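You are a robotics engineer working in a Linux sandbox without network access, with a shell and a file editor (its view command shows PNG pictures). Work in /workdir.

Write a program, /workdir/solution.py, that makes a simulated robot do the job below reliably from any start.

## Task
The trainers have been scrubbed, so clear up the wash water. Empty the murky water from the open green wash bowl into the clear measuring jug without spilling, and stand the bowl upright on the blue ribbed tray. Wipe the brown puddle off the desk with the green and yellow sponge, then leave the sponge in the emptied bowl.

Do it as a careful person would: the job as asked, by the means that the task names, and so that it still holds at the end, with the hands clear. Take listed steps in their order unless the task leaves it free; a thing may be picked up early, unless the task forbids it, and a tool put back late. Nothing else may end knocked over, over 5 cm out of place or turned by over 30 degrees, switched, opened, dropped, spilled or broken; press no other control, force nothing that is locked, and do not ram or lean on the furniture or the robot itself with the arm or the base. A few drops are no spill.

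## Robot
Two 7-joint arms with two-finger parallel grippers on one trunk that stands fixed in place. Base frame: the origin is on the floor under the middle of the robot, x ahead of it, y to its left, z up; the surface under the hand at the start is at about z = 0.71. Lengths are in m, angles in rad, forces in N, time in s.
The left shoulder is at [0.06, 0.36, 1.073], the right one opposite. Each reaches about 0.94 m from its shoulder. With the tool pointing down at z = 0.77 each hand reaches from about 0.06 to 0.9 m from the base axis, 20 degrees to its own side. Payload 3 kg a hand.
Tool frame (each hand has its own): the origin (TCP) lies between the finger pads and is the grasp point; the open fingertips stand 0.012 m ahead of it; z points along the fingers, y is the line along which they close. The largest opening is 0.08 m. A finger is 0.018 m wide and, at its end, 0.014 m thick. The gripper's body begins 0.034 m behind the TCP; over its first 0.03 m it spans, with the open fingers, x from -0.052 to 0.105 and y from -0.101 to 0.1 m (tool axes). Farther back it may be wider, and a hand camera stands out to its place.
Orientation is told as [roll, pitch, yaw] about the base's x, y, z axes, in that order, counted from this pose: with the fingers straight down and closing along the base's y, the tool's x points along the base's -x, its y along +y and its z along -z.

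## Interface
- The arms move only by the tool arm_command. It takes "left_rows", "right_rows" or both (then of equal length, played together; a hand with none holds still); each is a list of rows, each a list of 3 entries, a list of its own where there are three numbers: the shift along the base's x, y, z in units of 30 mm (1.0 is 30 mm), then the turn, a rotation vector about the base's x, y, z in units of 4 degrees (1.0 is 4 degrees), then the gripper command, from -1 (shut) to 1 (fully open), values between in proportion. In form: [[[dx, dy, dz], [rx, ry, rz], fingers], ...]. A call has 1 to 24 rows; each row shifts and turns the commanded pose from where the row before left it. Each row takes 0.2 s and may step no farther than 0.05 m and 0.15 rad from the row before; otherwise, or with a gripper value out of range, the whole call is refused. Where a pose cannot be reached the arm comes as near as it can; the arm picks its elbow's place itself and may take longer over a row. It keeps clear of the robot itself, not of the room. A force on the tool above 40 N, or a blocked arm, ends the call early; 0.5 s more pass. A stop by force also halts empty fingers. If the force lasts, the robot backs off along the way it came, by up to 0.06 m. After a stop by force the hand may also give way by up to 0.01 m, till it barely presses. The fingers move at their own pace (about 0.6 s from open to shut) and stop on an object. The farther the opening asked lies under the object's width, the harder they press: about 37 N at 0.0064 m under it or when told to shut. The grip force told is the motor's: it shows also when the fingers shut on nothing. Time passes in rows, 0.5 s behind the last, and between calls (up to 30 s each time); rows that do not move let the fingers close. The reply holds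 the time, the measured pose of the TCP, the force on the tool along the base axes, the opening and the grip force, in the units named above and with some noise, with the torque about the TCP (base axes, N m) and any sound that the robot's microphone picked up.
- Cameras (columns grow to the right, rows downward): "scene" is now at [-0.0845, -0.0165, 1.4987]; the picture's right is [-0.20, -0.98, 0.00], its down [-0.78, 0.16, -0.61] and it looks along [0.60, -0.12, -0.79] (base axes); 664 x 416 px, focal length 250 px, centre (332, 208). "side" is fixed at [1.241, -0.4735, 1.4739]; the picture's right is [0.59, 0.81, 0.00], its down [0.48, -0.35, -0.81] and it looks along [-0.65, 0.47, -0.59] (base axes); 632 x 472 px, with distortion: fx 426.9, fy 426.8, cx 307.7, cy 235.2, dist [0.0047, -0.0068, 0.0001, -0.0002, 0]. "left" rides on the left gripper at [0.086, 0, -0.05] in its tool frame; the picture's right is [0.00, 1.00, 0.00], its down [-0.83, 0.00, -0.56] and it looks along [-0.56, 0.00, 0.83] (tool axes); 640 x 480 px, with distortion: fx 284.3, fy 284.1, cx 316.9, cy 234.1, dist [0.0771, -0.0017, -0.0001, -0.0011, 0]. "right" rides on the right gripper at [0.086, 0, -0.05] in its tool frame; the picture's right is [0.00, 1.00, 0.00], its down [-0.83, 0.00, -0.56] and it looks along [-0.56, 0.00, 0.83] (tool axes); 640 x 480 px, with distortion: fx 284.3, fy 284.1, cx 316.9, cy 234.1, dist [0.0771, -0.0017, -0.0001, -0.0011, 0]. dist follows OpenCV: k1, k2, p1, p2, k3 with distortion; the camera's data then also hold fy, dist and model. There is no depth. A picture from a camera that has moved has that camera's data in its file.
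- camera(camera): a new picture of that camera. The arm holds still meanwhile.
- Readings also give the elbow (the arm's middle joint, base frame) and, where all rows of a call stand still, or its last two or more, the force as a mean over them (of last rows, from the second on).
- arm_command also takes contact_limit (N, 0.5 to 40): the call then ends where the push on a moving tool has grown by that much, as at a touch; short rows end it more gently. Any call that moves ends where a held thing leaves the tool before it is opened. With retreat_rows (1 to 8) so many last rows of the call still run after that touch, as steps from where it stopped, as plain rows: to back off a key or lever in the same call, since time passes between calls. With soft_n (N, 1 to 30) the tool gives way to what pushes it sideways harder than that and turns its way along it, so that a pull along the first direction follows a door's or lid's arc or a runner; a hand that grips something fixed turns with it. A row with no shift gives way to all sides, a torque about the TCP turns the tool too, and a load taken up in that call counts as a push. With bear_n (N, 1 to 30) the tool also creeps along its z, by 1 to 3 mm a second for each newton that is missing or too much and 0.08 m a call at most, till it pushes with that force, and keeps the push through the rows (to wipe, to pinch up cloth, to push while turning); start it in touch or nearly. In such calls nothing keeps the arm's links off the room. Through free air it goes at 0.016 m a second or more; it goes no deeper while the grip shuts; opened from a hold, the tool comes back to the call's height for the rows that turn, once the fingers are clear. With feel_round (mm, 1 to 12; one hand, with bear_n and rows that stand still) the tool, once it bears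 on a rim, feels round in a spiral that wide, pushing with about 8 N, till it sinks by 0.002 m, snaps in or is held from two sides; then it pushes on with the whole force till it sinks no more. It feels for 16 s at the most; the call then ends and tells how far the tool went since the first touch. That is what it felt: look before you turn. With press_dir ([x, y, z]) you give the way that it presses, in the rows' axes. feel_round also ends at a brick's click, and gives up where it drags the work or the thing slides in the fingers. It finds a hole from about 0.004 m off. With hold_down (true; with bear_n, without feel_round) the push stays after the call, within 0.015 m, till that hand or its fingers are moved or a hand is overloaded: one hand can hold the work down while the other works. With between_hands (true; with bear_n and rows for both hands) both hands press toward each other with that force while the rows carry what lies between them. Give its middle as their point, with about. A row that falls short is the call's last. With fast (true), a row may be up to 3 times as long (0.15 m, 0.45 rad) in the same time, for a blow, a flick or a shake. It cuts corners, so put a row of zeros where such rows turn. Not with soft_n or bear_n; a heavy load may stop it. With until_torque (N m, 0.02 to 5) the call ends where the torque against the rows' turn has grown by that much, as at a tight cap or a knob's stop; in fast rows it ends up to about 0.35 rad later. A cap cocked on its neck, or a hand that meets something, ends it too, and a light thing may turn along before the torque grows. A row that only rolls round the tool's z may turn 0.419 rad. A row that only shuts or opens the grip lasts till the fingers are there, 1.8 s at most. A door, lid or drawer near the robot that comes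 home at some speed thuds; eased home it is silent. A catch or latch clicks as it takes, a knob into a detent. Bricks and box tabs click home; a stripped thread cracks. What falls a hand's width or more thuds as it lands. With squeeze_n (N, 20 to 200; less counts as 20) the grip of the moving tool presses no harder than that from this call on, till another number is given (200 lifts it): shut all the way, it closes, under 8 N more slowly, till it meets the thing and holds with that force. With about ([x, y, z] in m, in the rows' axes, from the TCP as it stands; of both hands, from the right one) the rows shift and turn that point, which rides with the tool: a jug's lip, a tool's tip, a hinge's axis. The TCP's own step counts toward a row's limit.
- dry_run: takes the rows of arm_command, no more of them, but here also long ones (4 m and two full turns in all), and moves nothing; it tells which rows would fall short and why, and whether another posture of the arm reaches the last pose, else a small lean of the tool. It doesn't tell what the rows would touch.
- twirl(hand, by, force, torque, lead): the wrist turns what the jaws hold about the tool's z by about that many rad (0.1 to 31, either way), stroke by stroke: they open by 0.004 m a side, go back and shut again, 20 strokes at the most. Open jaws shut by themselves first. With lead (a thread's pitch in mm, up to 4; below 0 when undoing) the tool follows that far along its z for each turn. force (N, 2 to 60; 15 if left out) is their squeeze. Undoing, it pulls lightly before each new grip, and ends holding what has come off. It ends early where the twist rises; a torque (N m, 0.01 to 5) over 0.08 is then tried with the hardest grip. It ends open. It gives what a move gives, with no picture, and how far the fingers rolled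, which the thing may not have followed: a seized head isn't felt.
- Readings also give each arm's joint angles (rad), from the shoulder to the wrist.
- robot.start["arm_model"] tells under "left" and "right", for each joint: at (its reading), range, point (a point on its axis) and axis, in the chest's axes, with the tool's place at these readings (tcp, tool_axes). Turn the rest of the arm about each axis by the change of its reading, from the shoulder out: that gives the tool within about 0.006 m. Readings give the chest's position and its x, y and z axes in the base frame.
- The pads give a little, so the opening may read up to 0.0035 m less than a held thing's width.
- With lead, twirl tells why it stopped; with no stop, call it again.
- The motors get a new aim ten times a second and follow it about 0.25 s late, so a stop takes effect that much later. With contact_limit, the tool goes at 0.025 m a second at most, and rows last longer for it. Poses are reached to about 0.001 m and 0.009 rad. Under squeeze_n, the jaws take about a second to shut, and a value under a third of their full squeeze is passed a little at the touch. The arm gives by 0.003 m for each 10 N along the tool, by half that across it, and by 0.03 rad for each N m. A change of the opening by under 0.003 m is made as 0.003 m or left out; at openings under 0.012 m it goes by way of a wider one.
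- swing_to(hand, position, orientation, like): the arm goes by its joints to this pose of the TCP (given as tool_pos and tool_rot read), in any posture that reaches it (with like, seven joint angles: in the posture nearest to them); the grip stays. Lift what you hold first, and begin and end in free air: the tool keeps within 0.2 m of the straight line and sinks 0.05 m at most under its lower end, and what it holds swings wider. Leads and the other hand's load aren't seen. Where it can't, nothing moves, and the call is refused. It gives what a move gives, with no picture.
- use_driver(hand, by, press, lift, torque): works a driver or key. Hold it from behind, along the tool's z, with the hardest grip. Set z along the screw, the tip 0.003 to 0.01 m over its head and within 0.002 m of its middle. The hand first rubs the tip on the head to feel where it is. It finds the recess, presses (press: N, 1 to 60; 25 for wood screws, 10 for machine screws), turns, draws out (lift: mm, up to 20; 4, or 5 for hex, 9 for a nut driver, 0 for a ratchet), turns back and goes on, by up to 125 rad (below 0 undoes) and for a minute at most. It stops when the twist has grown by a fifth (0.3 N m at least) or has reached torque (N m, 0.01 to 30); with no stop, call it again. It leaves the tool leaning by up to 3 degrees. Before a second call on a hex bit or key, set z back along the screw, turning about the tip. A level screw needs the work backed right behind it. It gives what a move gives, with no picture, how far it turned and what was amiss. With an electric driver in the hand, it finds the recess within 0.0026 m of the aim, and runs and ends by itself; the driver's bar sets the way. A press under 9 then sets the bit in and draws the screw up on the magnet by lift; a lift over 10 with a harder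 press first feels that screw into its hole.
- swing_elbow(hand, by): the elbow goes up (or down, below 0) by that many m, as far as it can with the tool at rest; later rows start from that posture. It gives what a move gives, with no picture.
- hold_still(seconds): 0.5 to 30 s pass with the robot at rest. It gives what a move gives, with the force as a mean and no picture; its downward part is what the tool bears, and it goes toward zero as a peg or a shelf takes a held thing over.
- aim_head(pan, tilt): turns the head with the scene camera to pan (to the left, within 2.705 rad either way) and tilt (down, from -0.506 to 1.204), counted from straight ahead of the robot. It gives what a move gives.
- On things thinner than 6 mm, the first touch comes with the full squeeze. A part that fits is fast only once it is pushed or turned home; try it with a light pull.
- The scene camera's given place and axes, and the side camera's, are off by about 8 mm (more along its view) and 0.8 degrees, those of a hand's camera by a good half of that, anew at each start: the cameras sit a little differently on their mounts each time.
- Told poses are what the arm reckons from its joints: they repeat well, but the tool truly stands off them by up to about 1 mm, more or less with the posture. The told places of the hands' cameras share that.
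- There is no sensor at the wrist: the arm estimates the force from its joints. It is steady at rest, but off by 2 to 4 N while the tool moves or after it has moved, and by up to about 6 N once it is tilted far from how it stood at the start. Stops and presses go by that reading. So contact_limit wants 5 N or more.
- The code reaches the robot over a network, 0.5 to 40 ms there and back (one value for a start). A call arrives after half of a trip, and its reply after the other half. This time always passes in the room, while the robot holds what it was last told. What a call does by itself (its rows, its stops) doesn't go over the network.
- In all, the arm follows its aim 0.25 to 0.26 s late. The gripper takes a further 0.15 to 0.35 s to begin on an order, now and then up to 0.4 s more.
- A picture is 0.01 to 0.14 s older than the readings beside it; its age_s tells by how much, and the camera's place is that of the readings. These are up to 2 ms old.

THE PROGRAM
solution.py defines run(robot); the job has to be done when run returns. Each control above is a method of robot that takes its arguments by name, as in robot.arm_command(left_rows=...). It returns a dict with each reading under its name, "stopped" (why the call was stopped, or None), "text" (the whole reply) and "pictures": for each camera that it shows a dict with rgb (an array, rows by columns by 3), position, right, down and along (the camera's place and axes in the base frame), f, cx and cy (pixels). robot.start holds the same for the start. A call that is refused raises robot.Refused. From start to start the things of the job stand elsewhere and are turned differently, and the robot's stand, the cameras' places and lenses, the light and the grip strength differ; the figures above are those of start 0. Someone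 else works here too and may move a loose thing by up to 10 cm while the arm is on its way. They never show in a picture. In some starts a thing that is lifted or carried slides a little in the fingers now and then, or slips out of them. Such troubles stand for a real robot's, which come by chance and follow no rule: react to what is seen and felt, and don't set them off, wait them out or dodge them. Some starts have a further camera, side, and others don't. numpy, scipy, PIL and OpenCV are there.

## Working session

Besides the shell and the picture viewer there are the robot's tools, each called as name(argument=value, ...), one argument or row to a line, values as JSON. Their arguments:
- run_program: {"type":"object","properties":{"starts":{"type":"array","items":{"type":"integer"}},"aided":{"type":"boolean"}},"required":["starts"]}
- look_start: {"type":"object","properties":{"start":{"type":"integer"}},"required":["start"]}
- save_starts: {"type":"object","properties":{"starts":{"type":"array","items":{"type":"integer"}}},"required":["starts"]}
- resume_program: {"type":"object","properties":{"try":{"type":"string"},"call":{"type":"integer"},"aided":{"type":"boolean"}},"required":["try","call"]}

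Start 0 reads:
time: 0.0
left_tool_pos: [0.5859, 0.3303, 1.2188]
left_tool_rot: [0.0, 0.0, 0.0]
left_wrist_force: [0.0, 0.0, 0.0]
left_torque: [0.0, 0.0, 0.0]
left_grip_width: 0.08
left_grasp_force: 0.0
left_joint angles: [-0.002, -0.11, 0.056, 1.817, 0.005, 1.435, 0.051]
left_elbow: [0.1069, 0.3561, 1.3961]
right_tool_pos: [0.5013, -0.2022, 1.2094]
right_tool_rot: [0.0, 0.0, 0.0]
right_wrist_force: [0.0, 0.0, 0.0]
right_torque: [0.0, 0.0, 0.0]
right_grip_width: 0.08
right_grasp_force: 0.0
right_joint angles: [0.14, -0.297, 0.176, 2.03, 0.052, 1.403, 0.298]
right_elbow: [0.0441, -0.3482, 1.3991]
chest position: [-0.0, 0.0001, 1.073]
chest axes: [[1.0, 0.0, 0.0], [0.0, 1.0, 0.0], [0.0, 0.0, 1.0]]
head pan, tilt: [-0.204, 0.913]
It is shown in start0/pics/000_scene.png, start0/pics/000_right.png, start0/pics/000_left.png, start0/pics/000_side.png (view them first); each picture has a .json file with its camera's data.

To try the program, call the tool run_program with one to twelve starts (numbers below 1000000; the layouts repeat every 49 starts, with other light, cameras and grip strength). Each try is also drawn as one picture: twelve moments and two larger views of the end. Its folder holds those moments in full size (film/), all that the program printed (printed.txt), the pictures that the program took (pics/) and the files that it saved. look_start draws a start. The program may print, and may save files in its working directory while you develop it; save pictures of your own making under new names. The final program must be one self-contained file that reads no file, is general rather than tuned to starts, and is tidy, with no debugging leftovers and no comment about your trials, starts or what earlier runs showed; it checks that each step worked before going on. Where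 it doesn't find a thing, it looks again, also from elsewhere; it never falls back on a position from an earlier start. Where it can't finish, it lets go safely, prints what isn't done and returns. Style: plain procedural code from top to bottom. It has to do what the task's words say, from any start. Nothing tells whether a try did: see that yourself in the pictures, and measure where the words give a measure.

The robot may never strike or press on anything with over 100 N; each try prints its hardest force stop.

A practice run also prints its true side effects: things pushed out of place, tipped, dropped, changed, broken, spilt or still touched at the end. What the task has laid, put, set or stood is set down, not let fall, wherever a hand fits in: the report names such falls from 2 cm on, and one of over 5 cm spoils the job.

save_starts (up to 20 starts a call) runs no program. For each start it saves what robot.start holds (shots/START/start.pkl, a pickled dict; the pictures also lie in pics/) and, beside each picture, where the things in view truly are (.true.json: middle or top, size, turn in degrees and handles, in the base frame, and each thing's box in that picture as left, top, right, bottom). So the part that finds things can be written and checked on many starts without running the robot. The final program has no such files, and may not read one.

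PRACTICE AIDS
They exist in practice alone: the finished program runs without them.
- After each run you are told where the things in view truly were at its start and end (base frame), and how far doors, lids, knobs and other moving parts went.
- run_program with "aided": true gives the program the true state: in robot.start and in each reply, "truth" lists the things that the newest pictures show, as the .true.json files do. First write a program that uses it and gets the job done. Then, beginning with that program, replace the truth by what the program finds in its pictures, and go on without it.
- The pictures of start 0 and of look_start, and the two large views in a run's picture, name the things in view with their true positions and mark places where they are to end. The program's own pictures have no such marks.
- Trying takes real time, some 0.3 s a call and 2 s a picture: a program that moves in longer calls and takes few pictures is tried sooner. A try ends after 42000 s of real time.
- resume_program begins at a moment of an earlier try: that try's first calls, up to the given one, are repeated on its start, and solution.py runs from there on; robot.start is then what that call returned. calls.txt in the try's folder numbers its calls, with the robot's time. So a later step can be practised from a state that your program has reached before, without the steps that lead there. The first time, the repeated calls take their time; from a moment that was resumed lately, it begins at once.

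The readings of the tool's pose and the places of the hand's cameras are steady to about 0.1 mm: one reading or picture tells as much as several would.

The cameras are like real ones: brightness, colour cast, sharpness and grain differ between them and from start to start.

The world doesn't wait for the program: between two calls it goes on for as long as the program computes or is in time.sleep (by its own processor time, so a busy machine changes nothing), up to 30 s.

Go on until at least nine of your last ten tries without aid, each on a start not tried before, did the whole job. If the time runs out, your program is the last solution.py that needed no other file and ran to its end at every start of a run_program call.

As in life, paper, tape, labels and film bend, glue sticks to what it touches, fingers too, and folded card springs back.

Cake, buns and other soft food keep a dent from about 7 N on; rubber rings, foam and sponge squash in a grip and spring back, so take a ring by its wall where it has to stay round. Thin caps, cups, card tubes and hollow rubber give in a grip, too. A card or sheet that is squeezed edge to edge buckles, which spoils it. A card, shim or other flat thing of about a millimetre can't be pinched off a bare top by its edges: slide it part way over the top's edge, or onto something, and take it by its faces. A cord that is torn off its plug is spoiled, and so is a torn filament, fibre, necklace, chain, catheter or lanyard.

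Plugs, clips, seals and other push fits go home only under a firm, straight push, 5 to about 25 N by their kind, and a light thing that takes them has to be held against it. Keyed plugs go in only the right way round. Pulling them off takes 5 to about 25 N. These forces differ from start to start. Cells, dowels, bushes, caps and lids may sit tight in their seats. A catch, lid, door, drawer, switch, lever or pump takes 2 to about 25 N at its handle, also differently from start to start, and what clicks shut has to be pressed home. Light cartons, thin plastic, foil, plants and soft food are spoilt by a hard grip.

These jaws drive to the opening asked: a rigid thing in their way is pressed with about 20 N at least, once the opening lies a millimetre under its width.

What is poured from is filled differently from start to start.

```bash
cd /workdir; ls -laR . | head -50; cat start0/pics/*.json; nproc; free -g; python3 -c "import sys; print(sys.version)"; pip list 2>/dev/null
```

```text
.:
total 16
drwxr-xr-x  4 agent agent 4096 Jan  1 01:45 .
drwxr-xr-x 22 root  root  4096 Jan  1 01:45 ..
drwxr-xr-x  2 agent agent 4096 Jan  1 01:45 pics
drwxr-xr-x  3 agent agent 4096 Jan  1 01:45 start0

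./pics:
total 8
drwxr-xr-x 2 agent agent 4096 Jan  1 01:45 .
drwxr-xr-x 4 agent agent 4096 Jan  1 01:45 ..

./start0:
total 12
drwxr-xr-x 3 agent agent 4096 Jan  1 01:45 .
drwxr-xr-x 4 agent agent 4096 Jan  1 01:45 ..
drwxr-xr-x 2 agent agent 4096 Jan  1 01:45 pics

./start0/pics:
total 1652
drwxr-xr-x 2 agent agent   4096 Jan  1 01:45 .
drwxr-xr-x 3 agent agent   4096 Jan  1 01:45 ..
-rw-r--r-- 1 agent agent    275 Jan  1  1970 000_left.json
-rw-r--r-- 1 agent agent 376605 Jan  1  1970 000_left.png
-rw-r--r-- 1 agent agent    278 Jan  1  1970 000_right.json
-rw-r--r-- 1 agent agent 405707 Jan  1  1970 000_right.png
-rw-r--r-- 1 agent agent    199 Jan  1  1970 000_scene.json
-rw-r--r-- 1 agent agent 450033 Jan  1  1970 000_scene.png
-rw-r--r-- 1 agent agent    276 Jan  1  1970 000_side.json
-rw-r--r-- 1 agent agent 426128 Jan  1  1970 000_side.png
{"position": [0.5008, 0.3308, 1.2701], "right": [0.0023, 1.0, -0.001], "down": [0.827, -0.0013, 0.5622], "along": [0.5622, -0.0022, -0.8271], "f": 284.3, "cx": 316.9, "cy": 234.1, "fy": 284.1, "dist": [0.0771, -0.0017, -0.0001, -0.0011, 0], "model": "radial", "age_s": 0.017}{"position": [0.4144, -0.2021, 1.2586], "right": [0.0019, 1.0, -0.0005], "down": [0.8268, -0.0013, 0.5624], "along": [0.5624, -0.0015, -0.8268], "f": 284.3, "cx": 316.9, "cy": 234.1, "fy": 284.1, "dist": [0.0771, -0.0017, -0.0001, -0.0011, 0], "model": "radial", "age_s": 0.048}{"position": [-0.0845, -0.0165, 1.4987], "right": [-0.2035, -0.9791, 0.0], "down": [-0.775, 0.1611, -0.611], "along": [0.5982, -0.1244, -0.7916], "f": 249.6, "cx": 332.0, "cy": 208.0, "age_s": 0.046}{"position": [1.241, -0.4735, 1.4739], "right": [0.5876, 0.8091, 0.0], "down": [0.4788, -0.3477, -0.8061], "along": [-0.6523, 0.4737, -0.5917], "f": 426.9, "cx": 307.7, "cy": 235.2, "fy": 426.8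, "dist": [0.0047, -0.0068, 0.0001, -0.0002, 0], "model": "radial", "age_s": 0.044}2
               total        used        free      shared  buff/cache   available
Mem:               3           0           3           0           0           3
Swap:              0           0           0
3.13.15 (main, Aug  5 2026, 12:25:43) [GCC 15.3.0]
```

View /workdir/start0/pics/000_scene.png

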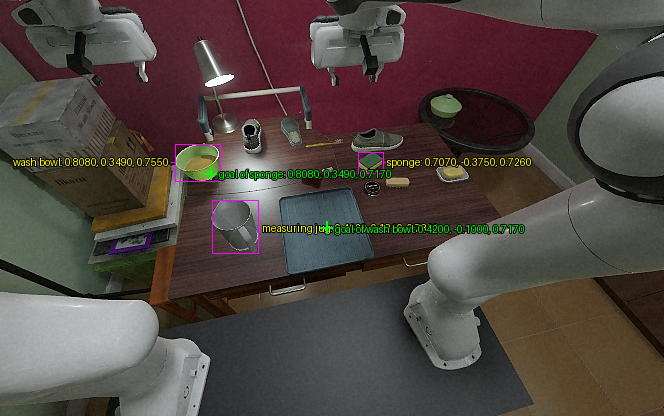

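View /workdir/start0/pics/000_right.png

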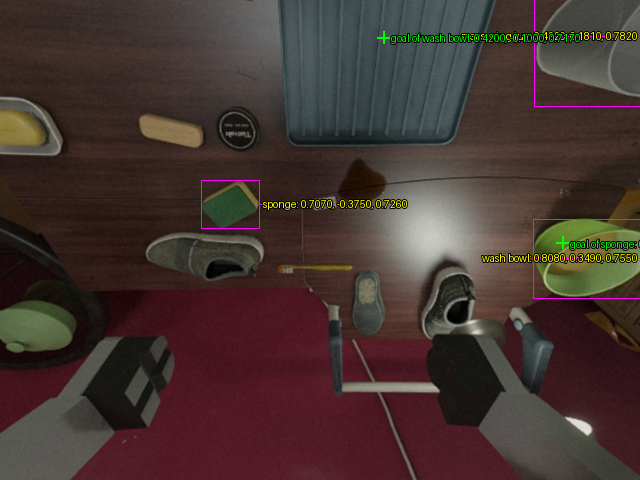

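View /workdir/start0/pics/000_left.png

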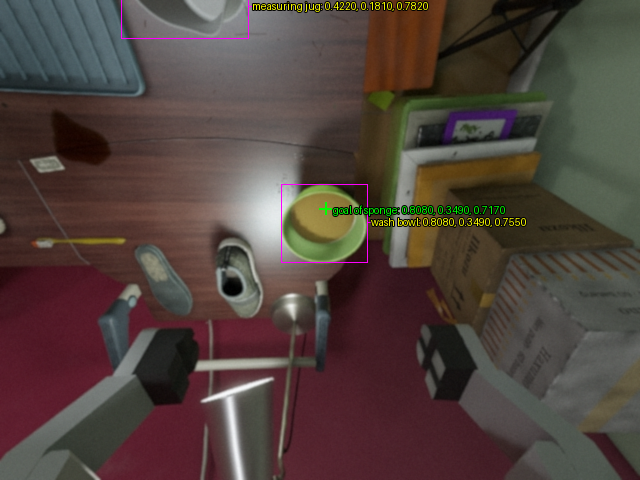

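View /workdir/start0/pics/000_side.png

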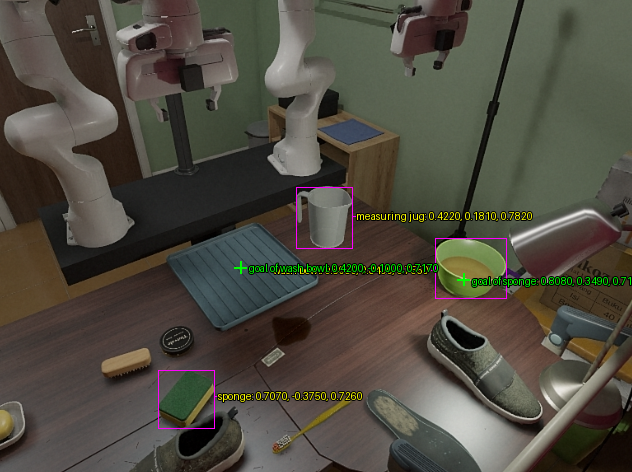

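save_starts(
  starts=[0,1,2,3,4,5,6,7,8,9,10,11,12,13,14,15,16,17,18,19],
)

```text
shots/0: start.pkl, pics/000_scene.true.json, pics/000_right.true.json, pics/000_left.true.json, pics/000_side.true.json
shots/1: start.pkl, pics/000_scene.true.json, pics/000_right.true.json, pics/000_left.true.json, pics/000_side.true.json
shots/2: start.pkl, pics/000_scene.true.json, pics/000_right.true.json, pics/000_left.true.json, pics/000_side.true.json
shots/3: start.pkl, pics/000_scene.true.json, pics/000_right.true.json, pics/000_left.true.json, pics/000_side.true.json
shots/4: start.pkl, pics/000_scene.true.json, pics/000_right.true.json, pics/000_left.true.json, pics/000_side.true.json
shots/5: start.pkl, pics/000_scene.true.json, pics/000_right.true.json, pics/000_left.true.json, pics/000_side.true.json
shots/6: start.pkl, pics/000_scene.true.json, pics/000_right.true.json, pics/000_left.true.json, pics/000_side.true.json
shots/7: start.pkl, pics/000_scene.true.json, pics/000_right.true.json, pics/000_left.true.json, pics/000_side.true.json
shots/8: start.pkl, pics/000_scene.true.json, pics/000_right.true.json, pics/000_left.true.json, pics/000_side.true.json
shots/9: start.pkl, pics/000_scene.true.json, pics/000_right.true.json, pics/000_left.true.json, pics/000_side.true.json
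shots/10: start.pkl, pics/000_scene.true.json, pics/000_right.true.json, pics/000_left.true.json, pics/000_side.true.json
shots/11: start.pkl, pics/000_scene.true.json, pics/000_right.true.json, pics/000_left.true.json, pics/000_side.true.json
shots/12: start.pkl, pics/000_scene.true.json, pics/000_right.true.json, pics/000_left.true.json, pics/000_side.true.json
shots/13: start.pkl, pics/000_scene.true.json, pics/000_right.true.json, pics/000_left.true.json, pics/000_side.true.json
shots/14: start.pkl, pics/000_scene.true.json, pics/000_right.true.json, pics/000_left.true.json, pics/000_side.true.json
shots/15: start.pkl, pics/000_scene.true.json, pics/000_right.true.json, pics/000_left.true.json, pics/000_side.true.json
shots/16: start.pkl, pics/000_scene.true.json, pics/000_right.true.json, pics/000_left.true.json, pics/000_side.true.json
shots/17: start.pkl, pics/000_scene.true.json, pics/000_right.true.json, pics/000_left.true.json, pics/000_side.true.json
shots/18: start.pkl, pics/000_scene.true.json, pics/000_right.true.json, pics/000_left.true.json, pics/000_side.true.json
shots/19: start.pkl, pics/000_scene.true.json, pics/000_right.true.json, pics/000_left.true.json, pics/000_side.true.json
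```

```bash
cd /workdir; ls -R shots | head -40; python3 -c "
import numpy, scipy, cv2, PIL; print(numpy.__version__, scipy.__version__, cv2.__version__, PIL.__version__)"; python3 -c "import matplotlib"; python3 -c "import sklearn"; python3 -c "import torch"; which gcc
```

```text
shots:
0
1
10
11
12
13
14
15
16
17
18
19
2
3
4
5
6
7
8
9

shots/0:
pics
start.pkl

shots/0/pics:
000_left.json
000_left.png
000_left.true.json
000_right.json
000_right.png
000_right.true.json
000_scene.json
000_scene.png
000_scene.true.json
000_side.json
000_side.png
000_side.true.json

2.3.5 1.16.1 4.12.0 12.3.0Traceback (most recent call last):
  File "<string>", line 1, in <module>
    import matplotlib
ModuleNotFoundError: No module named 'matplotlib'
Traceback (most recent call last):
  File "<string>", line 1, in <module>
    import sklearn
ModuleNotFoundError: No module named 'sklearn'
Traceback (most recent call last):
  File "<string>", line 1, in <module>
    import torch
ModuleNotFoundError: No module named 'torch'
which: no gcc in (/usr/local/sbin:/usr/local/bin:/usr/sbin:/usr/bin:/sbin:/bin)
```

```bash
cd /workdir; cat shots/0/pics/000_scene.true.json; echo; cat shots/0/pics/000_side.true.json; echo; python3 -c "
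import pickle
s=pickle.load(open('shots/0/start.pkl','rb'))
for k,v in s.items():
    if k=='pictures':
        for c,p in v.items(): print(c,{a:(b if a!='rgb' else b.shape) for a,b in p.items()})
    else: print(k,':',v)
"
```

```text
{"time_s": 0.0, "things": [{"name": "wash bowl", "centre": [0.808, 0.349, 0.755], "size": [0.165, 0.165, 0.089], "yaw": 83.0, "tilt": 0, "foot_top_z": [0.71, 0.799], "box": [175, 144, 220, 181]}, {"name": "measuring jug", "centre": [0.422, 0.181, 0.782], "size": [0.173, 0.12, 0.145], "yaw": -153.0, "tilt": 0, "foot_top_z": [0.71, 0.855], "handles": [[0.35, 0.145, 0.79]], "box": [212, 200, 258, 253]}, {"name": "drying tray", "top": [0.42, -0.1, 0.717], "size": [0.27, 0.3], "yaw": -90.0}, {"name": "sponge", "centre": [0.707, -0.375, 0.726], "corners": [[0.755, -0.4, 0.713], [0.711, -0.321, 0.713], [0.659, -0.35, 0.727], [0.703, -0.429, 0.739]], "top_z": 0.742, "box": [358, 152, 383, 173]}]}
{"time_s": 0.0, "things": [{"name": "wash bowl", "centre": [0.808, 0.349, 0.755], "size": [0.165, 0.165, 0.089], "yaw": 83.0, "tilt": 0, "foot_top_z": [0.71, 0.799], "box": [435, 238, 506, 298]}, {"name": "measuring jug", "centre": [0.422, 0.181, 0.782], "size": [0.173, 0.12, 0.145], "yaw": -153.0, "tilt": 0, "foot_top_z": [0.71, 0.855], "handles": [[0.35, 0.145, 0.79]], "box": [296, 187, 352, 248]}, {"name": "drying tray", "top": [0.42, -0.1, 0.717], "size": [0.27, 0.3], "yaw": -90.0}, {"name": "sponge", "centre": [0.707, -0.375, 0.726], "corners": [[0.755, -0.4, 0.713], [0.711, -0.321, 0.713], [0.659, -0.35, 0.727], [0.703, -0.429, 0.739]], "top_z": 0.742, "box": [158, 370, 214, 428]}]}
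stopped : None
text : time: 0.0
left_tool_pos: [0.5859, 0.3303, 1.2188]
left_tool_rot: [0.0, 0.0, 0.0]
left_wrist_force: [0.0, 0.0, 0.0]
left_torque: [0.0, 0.0, 0.0]
left_grip_width: 0.08
left_grasp_force: 0.0
left_joint angles: [-0.002, -0.11, 0.056, 1.817, 0.005, 1.435, 0.051]
left_elbow: [0.1069, 0.3561, 1.3961]
right_tool_pos: [0.5013, -0.2022, 1.2094]
right_tool_rot: [0.0, 0.0, 0.0]
right_wrist_force: [0.0, 0.0, 0.0]
right_torque: [0.0, 0.0, 0.0]
right_grip_width: 0.08
right_grasp_force: 0.0
right_joint angles: [0.14, -0.297, 0.176, 2.03, 0.052, 1.403, 0.298]
right_elbow: [0.0441, -0.3482, 1.3991]
chest position: [-0.0, 0.0001, 1.073]
chest axes: [[1.0, 0.0, 0.0], [0.0, 1.0, 0.0], [0.0, 0.0, 1.0]]
head pan, tilt: [-0.204, 0.913]
time : 0.0
left_tool_pos : [0.5859, 0.3303, 1.2188]
left_tool_rot : [0.0, 0.0, 0.0]
left_wrist_force : [0.0, 0.0, 0.0]
left_torque : [0.0, 0.0, 0.0]
left_grip_width : 0.08
left_grasp_force : 0.0
left_joint angles : [-0.002, -0.11, 0.056, 1.817, 0.005, 1.435, 0.051]
left_elbow : [0.1069, 0.3561, 1.3961]
right_tool_pos : [0.5013, -0.2022, 1.2094]
right_tool_rot : [0.0, 0.0, 0.0]
right_wrist_force : [0.0, 0.0, 0.0]
right_torque : [0.0, 0.0, 0.0]
right_grip_width : 0.08
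right_grasp_force : 0.0
right_joint angles : [0.14, -0.297, 0.176, 2.03, 0.052, 1.403, 0.298]
right_elbow : [0.0441, -0.3482, 1.3991]
chest position : [-0.0, 0.0001, 1.073]
chest axes : [[1.0, 0.0, 0.0], [0.0, 1.0, 0.0], [0.0, 0.0, 1.0]]
head pan, tilt : [-0.204, 0.913]
scene {'position': array([-0.0845, -0.0165,  1.4987]), 'right': array([-0.2035, -0.9791,  0.    ]), 'down': array([-0.775 ,  0.1611, -0.611 ]), 'along': array([ 0.5982, -0.1244, -0.7916]), 'f': 249.6, 'cx': 332.0, 'cy': 208.0, 'age_s': 0.046, 'rgb': (416, 664, 3)}
right {'position': array([ 0.4144, -0.2021,  1.2586]), 'right': array([ 1.9e-03,  1.0e+00, -5.0e-04]), 'down': array([ 0.8268, -0.0013,  0.5624]), 'along': array([ 0.5624, -0.0015, -0.8268]), 'f': 284.3, 'cx': 316.9, 'cy': 234.1, 'fy': 284.1, 'dist': array([ 0.0771, -0.0017, -0.0001, -0.0011,  0.    ]), 'model': 'radial', 'age_s': 0.048, 'rgb': (480, 640, 3)}
left {'position': array([0.5008, 0.3308, 1.2701]), 'right': array([ 0.0023,  1.    , -0.001 ]), 'down': array([ 0.827 , -0.0013,  0.5622]), 'along': array([ 0.5622, -0.0022, -0.8271]), 'f': 284.3, 'cx': 316.9, 'cy': 234.1, 'fy': 284.1, 'dist': array([ 0.0771, -0.0017, -0.0001, -0.0011,  0.    ]), 'model': 'radial', 'age_s': 0.017, 'rgb': (480, 640, 3)}
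side {'position': array([ 1.241 , -0.4735,  1.4739]), 'right': array([0.5876, 0.8091, 0.    ]), 'down': array([ 0.4788, -0.3477, -0.8061]), 'along': array([-0.6523,  0.4737, -0.5917]), 'f': 426.9, 'cx': 307.7, 'cy': 235.2, 'fy': 426.8, 'dist': array([ 0.0047, -0.0068,  0.0001, -0.0002,  0.    ]), 'model': 'radial', 'age_s': 0.044, 'rgb': (472, 632, 3)}
arm_model : {'left': {'at': [-0.00244, -0.11013, 0.0555, 1.81671, 0.00611, 1.43484, 0.05149], 'range': [[-2.86234, 2.86234], [-1.72788, 1.72788], [-2.86234, 2.86234], [0.10472, 3.03687], [-2.86234, 2.86234], [-0.57596, 3.12414], [-3.64774, 2.07694]], 'point': [[0.06, 0.36, 0.0], [0.06, 0.36, 0.0], [0.0253, 0.3599, 0.3141], [0.1072, 0.3555, 0.3231], [0.4983, 0.3348, 0.3528], [0.4983, 0.3348, 0.3528], [0.5861, 0.3302, 0.2458]], 'axis': [[0.0, 0.0, -1.0], [-0.0025, 1.0, 0.0], [0.1098, 0.0003, -0.994], [0.0526, 0.9986, 0.0061], [-0.9894, 0.0513, 0.1355], [0.0518, 0.9987, 0.0001], [0.0, -0.0001, 1.0]], 'slides': [False, False, False, False, False, False, False], 'tcp': [0.5861, 0.3302, 0.1458], 'tool_axes': [[-1.0, 0.0003, 0.0], [0.0003, 1.0, 0.0001], [0.0, 0.0001, -1.0]]}, 'right': {'at': [0.13928, -0.29618, 0.17575, 2.02964, 0.05201, 1.40394, 0.29845], 'range': [[-2.86234, 2.86234], [-1.72788, 1.72788], [-2.86234, 2.86234], [0.10472, 3.03687], [-2.86234, 2.86234], [-0.57596, 3.12414], [-3.64774, 2.07694]], 'point': [[0.06, -0.36, 0.0], [0.06, -0.36, 0.0], [-0.0313, -0.3728, 0.3022], [0.0436, -0.3477, 0.3259], [0.4173, -0.2282, 0.3435], [0.4173, -0.2282, 0.3435], [0.5014, -0.2022, 0.2365]], 'axis': [[0.0, 0.0, 1.0], [-0.1388, 0.9903, 0.0], [-0.289, -0.0405, 0.9565], [-0.3022, 0.9519, -0.051], [0.9424, 0.2903, -0.1659], [-0.2944, 0.9557, 0.0003], [0.0, 0.0003, -1.0]], 'slides': [False, False, False, False, False, False, False],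 'tcp': [0.5014, -0.2022, 0.1365], 'tool_axes': [[-1.0, -0.0002, 0.0], [-0.0002, 1.0, 0.0003], [0.0, 0.0003, -1.0]]}}
```

save_starts(
  starts=[20,21,22,23,24,25,26,27,28,29,30,31,32,33,34,35,36,37,38,39],
)

```text
shots/20: start.pkl, pics/000_scene.true.json, pics/000_right.true.json, pics/000_left.true.json, pics/000_side.true.json
shots/21: start.pkl, pics/000_scene.true.json, pics/000_right.true.json, pics/000_left.true.json, pics/000_side.true.json
shots/22: start.pkl, pics/000_scene.true.json, pics/000_right.true.json, pics/000_left.true.json, pics/000_side.true.json
shots/23: start.pkl, pics/000_scene.true.json, pics/000_right.true.json, pics/000_left.true.json, pics/000_side.true.json
shots/24: start.pkl, pics/000_scene.true.json, pics/000_right.true.json, pics/000_left.true.json, pics/000_side.true.json
shots/25: start.pkl, pics/000_scene.true.json, pics/000_right.true.json, pics/000_left.true.json, pics/000_side.true.json
shots/26: start.pkl, pics/000_scene.true.json, pics/000_right.true.json, pics/000_left.true.json, pics/000_side.true.json
shots/27: start.pkl, pics/000_scene.true.json, pics/000_right.true.json, pics/000_left.true.json, pics/000_side.true.json
shots/28: start.pkl, pics/000_scene.true.json, pics/000_right.true.json, pics/000_left.true.json, pics/000_side.true.json
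shots/29: start.pkl, pics/000_scene.true.json, pics/000_right.true.json, pics/000_left.true.json, pics/000_side.true.json
shots/30: start.pkl, pics/000_scene.true.json, pics/000_right.true.json, pics/000_left.true.json, pics/000_side.true.json
shots/31: start.pkl, pics/000_scene.true.json, pics/000_right.true.json, pics/000_left.true.json, pics/000_side.true.json
shots/32: start.pkl, pics/000_scene.true.json, pics/000_right.true.json, pics/000_left.true.json, pics/000_side.true.json
shots/33: start.pkl, pics/000_scene.true.json, pics/000_right.true.json, pics/000_left.true.json, pics/000_side.true.json
shots/34: start.pkl, pics/000_scene.true.json, pics/000_right.true.json, pics/000_left.true.json, pics/000_side.true.json
shots/35: start.pkl, pics/000_scene.true.json, pics/000_right.true.json, pics/000_left.true.json, pics/000_side.true.json
shots/36: start.pkl, pics/000_scene.true.json, pics/000_right.true.json, pics/000_left.true.json, pics/000_side.true.json
shots/37: start.pkl, pics/000_scene.true.json, pics/000_right.true.json, pics/000_left.true.json, pics/000_side.true.json
shots/38: start.pkl, pics/000_scene.true.json, pics/000_right.true.json, pics/000_left.true.json, pics/000_side.true.json
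shots/39: start.pkl, pics/000_scene.true.json, pics/000_right.true.json, pics/000_left.true.json, pics/000_side.true.json
```

```bash
cd /workdir; ls shots; cat > tab.py <<'E'
import pickle,json,glob,os
for i in sorted(int(d) for d in os.listdir('shots')):
    s=pickle.load(open(f'shots/{i}/start.pkl','rb'))
    T={}
    for f in glob.glob(f'shots/{i}/pics/*.true.json'):
        for t in json.load(open(f))['things']: T[t['name']]=t
    b=T.get('wash bowl');j=T.get('measuring jug');t=T.get('drying tray');p=T.get('sponge')
    print(i,'B',b['centre'],b['size'][0],b['foot_top_z'],'J',j['centre'][:2],j['size'],j['yaw'],'T',t['top'],t['size'],t['yaw'],'S',p['centre'],p['top_z'], [k for k in T if k not in('wash bowl','measuring jug','drying tray','sponge')], 'side' in s['pictures'])
E
python3 tab.py
```

```text
0
1
10
11
12
13
14
15
16
17
18
19
2
20
21
22
23
24
25
26
27
28
29
3
30
31
32
33
34
35
36
37
38
39
4
5
6
7
8
9
0 B [0.808, 0.349, 0.755] 0.165 [0.71, 0.799] J [0.422, 0.181] [0.173, 0.12, 0.145] -153.0 T [0.42, -0.1, 0.717] [0.27, 0.3] -90.0 S [0.707, -0.375, 0.726] 0.742 [] True
1 B [0.825, 0.262, 0.755] 0.165 [0.71, 0.799] J [0.598, 0.177] [0.173, 0.12, 0.145] -29.0 T [0.36, -0.137, 0.717] [0.27, 0.3] 179.0 S [0.739, -0.15, 0.726] 0.742 ['sticker'] True
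2 B [0.812, 0.319, 0.755] 0.165 [0.71, 0.799] J [0.566, 0.202] [0.173, 0.12, 0.145] -20.0 T [0.37, -0.1, 0.717] [0.27, 0.3] -90.0 S [0.616, -0.468, 0.726] 0.742 ['lamp head'] True
3 B [0.767, 0.303, 0.755] 0.165 [0.71, 0.799] J [0.492, 0.28] [0.173, 0.12, 0.145] -49.0 T [0.352, -0.051, 0.717] [0.27, 0.3] -92.0 S [0.66, -0.399, 0.726] 0.742 ['sticker', 'black tin lid'] True
4 B [0.836, 0.305, 0.755] 0.165 [0.71, 0.799] J [0.543, 0.269] [0.173, 0.12, 0.145] 103.0 T [0.382, -0.129, 0.717] [0.27, 0.3] 92.0 S [0.737, -0.16, 0.726] 0.742 ['lamp head'] True
5 B [0.715, 0.189, 0.755] 0.165 [0.71, 0.799] J [0.472, 0.295] [0.173, 0.12, 0.145] 88.0 T [0.391, 0.001, 0.717] [0.27, 0.3] 6.0 S [0.669, -0.333, 0.726] 0.742 [] True
6 B [0.778, 0.24, 0.755] 0.165 [0.71, 0.799] J [0.462, 0.201] [0.173, 0.12, 0.145] 43.0 T [0.37, -0.15, 0.717] [0.27, 0.3] -90.0 S [0.634, -0.549, 0.726] 0.742 [] True
7 B [0.786, 0.325, 0.755] 0.165 [0.71, 0.799] J [0.638, 0.065] [0.173, 0.12, 0.145] -67.0 T [0.38, -0.05, 0.717] [0.27, 0.3] 179.0 S [0.684, -0.434, 0.726] 0.742 [] True
8 B [0.879, 0.242, 0.755] 0.165 [0.71, 0.799] J [0.679, 0.269] [0.173, 0.12, 0.145] 148.0 T [0.359, -0.008, 0.717] [0.27, 0.3] -178.0 S [0.631, -0.367, 0.726] 0.742 ['lamp head'] True
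9 B [0.845, 0.354, 0.755] 0.165 [0.71, 0.799] J [0.677, 0.064] [0.173, 0.12, 0.145] -92.0 T [0.37, -0.1, 0.717] [0.27, 0.3] -90.0 S [0.78, -0.251, 0.726] 0.742 ['lamp head', 'lamp switch'] True
10 B [0.845, 0.313, 0.755] 0.165 [0.71, 0.799] J [0.568, 0.304] [0.173, 0.12, 0.145] -167.0 T [0.337, -0.005, 0.717] [0.27, 0.3] 0.0 S [0.74, -0.166, 0.726] 0.742 [] True
11 B [0.857, 0.315, 0.755] 0.165 [0.71, 0.799] J [0.686, 0.042] [0.173, 0.12, 0.145] 13.0 T [0.37, -0.1, 0.717] [0.27, 0.3] -90.0 S [0.649, -0.363, 0.726] 0.742 ['lamp head', 'black tin lid', 'black polish tin', 'sticker', 'lamp switch'] True
12 B [0.696, 0.304, 0.755] 0.165 [0.71, 0.799] J [0.397, 0.169] [0.173, 0.12, 0.145] -87.0 T [0.37, -0.1, 0.717] [0.27, 0.3] -90.0 S [0.593, -0.45, 0.726] 0.742 [] True
13 B [0.863, 0.382, 0.755] 0.165 [0.71, 0.799] J [0.651, 0.329] [0.173, 0.12, 0.145] 106.0 T [0.344, -0.027, 0.717] [0.27, 0.3] 0.0 S [0.619, -0.378, 0.726] 0.742 [] True
14 B [0.795, 0.369, 0.755] 0.165 [0.71, 0.799] J [0.522, 0.238] [0.173, 0.12, 0.145] -178.0 T [0.37, -0.05, 0.717] [0.27, 0.3] -90.0 S [0.633, -0.305, 0.726] 0.742 [] True
15 B [0.836, 0.32, 0.755] 0.165 [0.71, 0.799] J [0.518, 0.249] [0.173, 0.12, 0.145] -158.0 T [0.378, -0.063, 0.717] [0.27, 0.3] 177.0 S [0.747, -0.155, 0.726] 0.742 ['lamp head', 'sticker', 'black tin lid', 'lamp switch'] True
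16 B [0.946, 0.307, 0.755] 0.165 [0.71, 0.799] J [0.707, 0.203] [0.173, 0.12, 0.145] -104.0 T [0.396, -0.001, 0.717] [0.27, 0.3] -85.0 S [0.667, -0.348, 0.726] 0.742 ['black tin lid', 'black polish tin'] True
17 B [0.828, 0.309, 0.755] 0.165 [0.71, 0.799] J [0.636, 0.076] [0.173, 0.12, 0.145] -15.0 T [0.316, -0.089, 0.717] [0.27, 0.3] -180.0 S [0.638, -0.268, 0.726] 0.742 ['right trainer', 'black tin lid', 'nail brush'] True
18 B [0.919, 0.264, 0.755] 0.165 [0.71, 0.799] J [0.755, 0.036] [0.173, 0.12, 0.145] -129.0 T [0.42, -0.15, 0.717] [0.27, 0.3] -90.0 S [0.705, -0.41, 0.726] 0.742 [] True
19 B [0.84, 0.267, 0.755] 0.165 [0.71, 0.799] J [0.719, 0.044] [0.173, 0.12, 0.145] -139.0 T [0.42, -0.15, 0.717] [0.27, 0.3] -90.0 S [0.708, -0.427, 0.726] 0.742 [] True
20 B [0.881, 0.279, 0.755] 0.165 [0.71, 0.799] J [0.673, 0.257] [0.173, 0.12, 0.145] -21.0 T [0.37, -0.15, 0.717] [0.27, 0.3] -90.0 S [0.628, -0.507, 0.726] 0.742 ['black tin lid', 'black polish tin', 'sticker', 'nail brush'] True
21 B [0.735, 0.33, 0.755] 0.165 [0.71, 0.799] J [0.477, 0.253] [0.173, 0.12, 0.145] -51.0 T [0.37, -0.1, 0.717] [0.27, 0.3] -90.0 S [0.764, -0.142, 0.726] 0.742 [] True
22 B [0.846, 0.299, 0.755] 0.165 [0.71, 0.799] J [0.503, 0.107] [0.173, 0.12, 0.145] 173.0 T [0.37, -0.15, 0.717] [0.27, 0.3] -90.0 S [0.651, -0.384, 0.726] 0.742 ['lamp head', 'lamp switch'] True
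23 B [0.858, 0.255, 0.755] 0.165 [0.71, 0.799] J [0.525, 0.212] [0.173, 0.12, 0.145] 92.0 T [0.354, -0.103, 0.717] [0.27, 0.3] -101.0 S [0.64, -0.384, 0.726] 0.742 ['right trainer', 'lamp head', 'sticker', 'black tin lid'] True
24 B [0.875, 0.305, 0.755] 0.165 [0.71, 0.799] J [0.462, 0.246] [0.173, 0.12, 0.145] -8.0 T [0.37, -0.1, 0.717] [0.27, 0.3] -90.0 S [0.655, -0.421, 0.726] 0.742 [] True
25 B [0.879, 0.292, 0.755] 0.165 [0.71, 0.799] J [0.677, 0.264] [0.173, 0.12, 0.145] -103.0 T [0.411, 0.142, 0.717] [0.27, 0.3] -175.0 S [0.622, -0.413, 0.726] 0.742 ['lamp head'] True
26 B [0.716, 0.396, 0.755] 0.165 [0.71, 0.799] J [0.69, 0.12] [0.173, 0.12, 0.145] -27.0 T [0.37, -0.05, 0.717] [0.27, 0.3] -90.0 S [0.618, -0.26, 0.726] 0.742 [] True
27 B [0.677, 0.284, 0.755] 0.165 [0.71, 0.799] J [0.707, 0.058] [0.173, 0.12, 0.145] 86.0 T [0.37, -0.1, 0.717] [0.27, 0.3] -90.0 S [0.778, -0.128, 0.726] 0.742 ['lamp head'] TrueTraceback (most recent call last):
  File "/workdir/tab.py", line 8, in <module>
    print(i,'B',b['centre'],b['size'][0],b['foot_top_z'],'J',j['centre'][:2],j['size'],j['yaw'],'T',t['top'],t['size'],t['yaw'],'S',p['centre'],p['top_z'], [k for k in T if k not in('wash bowl','measuring jug','drying tray','sponge')], 'side' in s['pictures'])
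                                                                                                    ~^^^^^^^
KeyError: 'top'
```

```bash
cd /workdir; cat shots/28/pics/000_scene.true.json; echo; cat shots/11/pics/000_scene.true.json; echo; sed -i "s/t\['top'\]/t.get('top',t.get('centre'))/" tab.py; python3 tab.py | tail -12
cat > mont.py <<'E'
import sys,cv2,numpy as np
def mont(files,out,cols,scale=1.0,labels=None):
    ims=[]
    for k,f in enumerate(files):
        im=cv2.imread(f) if isinstance(f,str) else f.copy()
        if im is None: im=np.zeros((100,100,3),np.uint8)
        if scale!=1: im=cv2.resize(im,None,fx=scale,fy=scale,interpolation=cv2.INTER_AREA if scale<1 else cv2.INTER_CUBIC)
        cv2.putText(im,str(labels[k]) if labels else (f[-28:] if isinstance(f,str) else str(k)),(3,14),0,0.5,(0,255,255),1)
        ims.append(im)
    h=max(i.shape[0] for i in ims);w=max(i.shape[1] for i in ims)
    rows=(len(ims)+cols-1)//cols
    M=np.zeros((rows*h,cols*w,3),np.uint8)
    for k,im in enumerate(ims):
        M[k//cols*h:k//cols*h+im.shape[0],k%cols*w:k%cols*w+im.shape[1]]=im
    cv2.imwrite(out,M)
if __name__=='__main__':
    mont(sys.argv[4:],sys.argv[1],int(sys.argv[2]),float(sys.argv[3]))
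E
mkdir -p v; python3 mont.py v/a.png 3 1 shots/{1,2,3,4,5,6,7,8,9}/pics/000_scene.png;  python3 mont.py v/b.png 3 1 shots/{1,2,3,4,5,6,7,8,9}/pics/000_side.png
```

```text
{"time_s": 0.0, "things": [{"name": "wash bowl", "centre": [0.72, 0.325, 0.755], "size": [0.165, 0.165, 0.089], "yaw": -62.0, "tilt": 0, "foot_top_z": [0.71, 0.799], "box": [181, 182, 228, 221]}, {"name": "measuring jug", "centre": [0.42, 0.269, 0.782], "size": [0.173, 0.12, 0.145], "yaw": -134.0, "tilt": 0, "foot_top_z": [0.71, 0.855], "handles": [[0.364, 0.211, 0.79]], "box": [179, 233, 236, 287]}, {"name": "drying tray", "top": [0.42, -0.05, 0.717], "size": [0.27, 0.3], "yaw": -90.0}, {"name": "sponge", "centre": [0.696, -0.29, 0.726], "corners": [[0.74, -0.259, 0.713], [0.684, -0.237, 0.713], [0.652, -0.321, 0.739], [0.708, -0.343, 0.713]], "top_z": 0.742, "box": [349, 185, 373, 203]}, {"name": "drying tray", "centre": [0.42, -0.05, 0.719], "size": [0.3, 0.33, 0.018], "yaw": -90.0, "tilt": 0, "foot_top_z": [0.71, 0.728], "box": [269, 217, 368, 313]}]}
{"time_s": 0.0, "things": [{"name": "wash bowl", "centre": [0.857, 0.315, 0.755], "size": [0.165, 0.165, 0.089], "yaw": -90.0, "tilt": 0, "foot_top_z": [0.71, 0.799], "box": [239, 135, 286, 176]}, {"name": "measuring jug", "centre": [0.686, 0.042, 0.782], "size": [0.173, 0.12, 0.145], "yaw": 13.0, "tilt": 0, "foot_top_z": [0.71, 0.855], "handles": [[0.764, 0.061, 0.79]], "box": [316, 158, 354, 216]}, {"name": "drying tray", "top": [0.37, -0.1, 0.717], "size": [0.27, 0.3], "yaw": -90.0}, {"name": "sponge", "centre": [0.649, -0.363, 0.726], "corners": [[0.678, -0.408, 0.713], [0.68, -0.319, 0.713], [0.62, -0.318, 0.727], [0.618, -0.407, 0.739]], "top_z": 0.742, "box": [438, 202, 472, 224]}, {"name": "lamp head", "centre": [0.978, 0.214, 1.054], "handles":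 [[0.995, 0.221, 1.079]], "moves": "turns", "axis": [0.25, -0.97, 0.0], "pivot": [1.055, 0.264, 1.098], "now": 0.1, "shut_open": [0.0, 30.0], "box": [272, 38, 309, 88]}, {"name": "black tin lid", "centre": [0.508, -0.335, 0.727], "size": [0.076, 0.074, 0.011], "yaw": -90.0, "tilt": 0, "foot_top_z": [0.721, 0.732], "box": [441, 236, 468, 258]}, {"name": "black polish tin", "centre": [0.508, -0.335, 0.719], "size": [0.072, 0.072, 0.019], "yaw": -90.0, "tilt": 0, "foot_top_z": [0.71, 0.729], "box": [441, 247, 463, 260]}, {"name": "sticker", "centre": [0.662, -0.18, 0.71], "size": [0.048, 0.025, 0.0], "yaw": -81.0, "tilt": 0, "foot_top_z": [0.71, 0.71], "box": [390, 207, 406, 214]}, {"name": "lamp switch", "centre": [1.028, 0.235, 1.127], "handles": [[1.029, 0.236, 1.128]], "moves": "turns", "axis": [0.56, 0.24, 0.8], "pivot": [1.021, 0.232, 1.117], "now": 60.0, "shut_open": [0.0, 60.0]}]}
28 B [0.72, 0.325, 0.755] 0.165 [0.71, 0.799] J [0.42, 0.269] [0.173, 0.12, 0.145] -134.0 T [0.42, -0.05, 0.719] [0.3, 0.33, 0.018] -90.0 S [0.696, -0.29, 0.726] 0.742 [] True
29 B [0.804, 0.339, 0.755] 0.165 [0.71, 0.799] J [0.422, 0.228] [0.173, 0.12, 0.145] -143.0 T [0.42, -0.1, 0.717] [0.27, 0.3] -90.0 S [0.702, -0.265, 0.726] 0.742 [] True
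30 B [0.892, 0.261, 0.755] 0.165 [0.71, 0.799] J [0.623, 0.222] [0.173, 0.12, 0.145] 140.0 T [0.336, -0.114, 0.717] [0.27, 0.3] 175.0 S [0.75, -0.265, 0.726] 0.742 [] True
31 B [0.879, 0.398, 0.755] 0.165 [0.71, 0.799] J [0.619, 0.26] [0.173, 0.12, 0.145] -75.0 T [0.42, -0.05, 0.717] [0.27, 0.3] -90.0 S [0.704, -0.415, 0.726] 0.742 ['black tin lid', 'black polish tin', 'nail brush'] True
32 B [0.773, 0.393, 0.755] 0.165 [0.71, 0.799] J [0.714, 0.157] [0.173, 0.12, 0.145] 45.0 T [0.37, -0.05, 0.717] [0.27, 0.3] -90.0 S [0.664, -0.292, 0.726] 0.742 [] True
33 B [0.815, 0.288, 0.755] 0.165 [0.71, 0.799] J [0.489, 0.235] [0.173, 0.12, 0.145] 51.0 T [0.325, -0.128, 0.717] [0.27, 0.3] -178.0 S [0.653, -0.374, 0.726] 0.742 [] True
34 B [0.869, 0.306, 0.755] 0.165 [0.71, 0.799] J [0.524, 0.188] [0.173, 0.12, 0.145] -143.0 T [0.38, -0.094, 0.717] [0.27, 0.3] -89.0 S [0.69, -0.359, 0.726] 0.742 ['black tin lid', 'black polish tin'] True
35 B [0.823, 0.395, 0.755] 0.165 [0.71, 0.799] J [0.475, 0.215] [0.173, 0.12, 0.145] 1.0 T [0.37, -0.05, 0.717] [0.27, 0.3] -90.0 S [0.748, -0.103, 0.726] 0.742 [] True
36 B [0.734, 0.306, 0.755] 0.165 [0.71, 0.799] J [0.347, 0.184] [0.173, 0.12, 0.145] 159.0 T [0.403, -0.098, 0.717] [0.27, 0.3] -2.0 S [0.653, -0.455, 0.726] 0.742 [] True
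37 B [0.753, 0.401, 0.755] 0.165 [0.71, 0.799] J [0.441, 0.342] [0.173, 0.12, 0.145] -65.0 T [0.333, -0.049, 0.717] [0.27, 0.3] -178.0 S [0.609, -0.317, 0.726] 0.742 [] True
38 B [0.879, 0.292, 0.755] 0.165 [0.71, 0.799] J [0.432, 0.217] [0.173, 0.12, 0.145] 166.0 T [0.35, -0.08, 0.717] [0.27, 0.3] 174.0 S [0.74, -0.094, 0.726] 0.742 [] True
39 B [0.769, 0.274, 0.755] 0.165 [0.71, 0.799] J [0.48, 0.197] [0.173, 0.12, 0.145] -74.0 T [0.37, -0.15, 0.717] [0.27, 0.3] -90.0 S [0.621, -0.357, 0.726] 0.742 ['lamp head', 'lamp switch'] True
```

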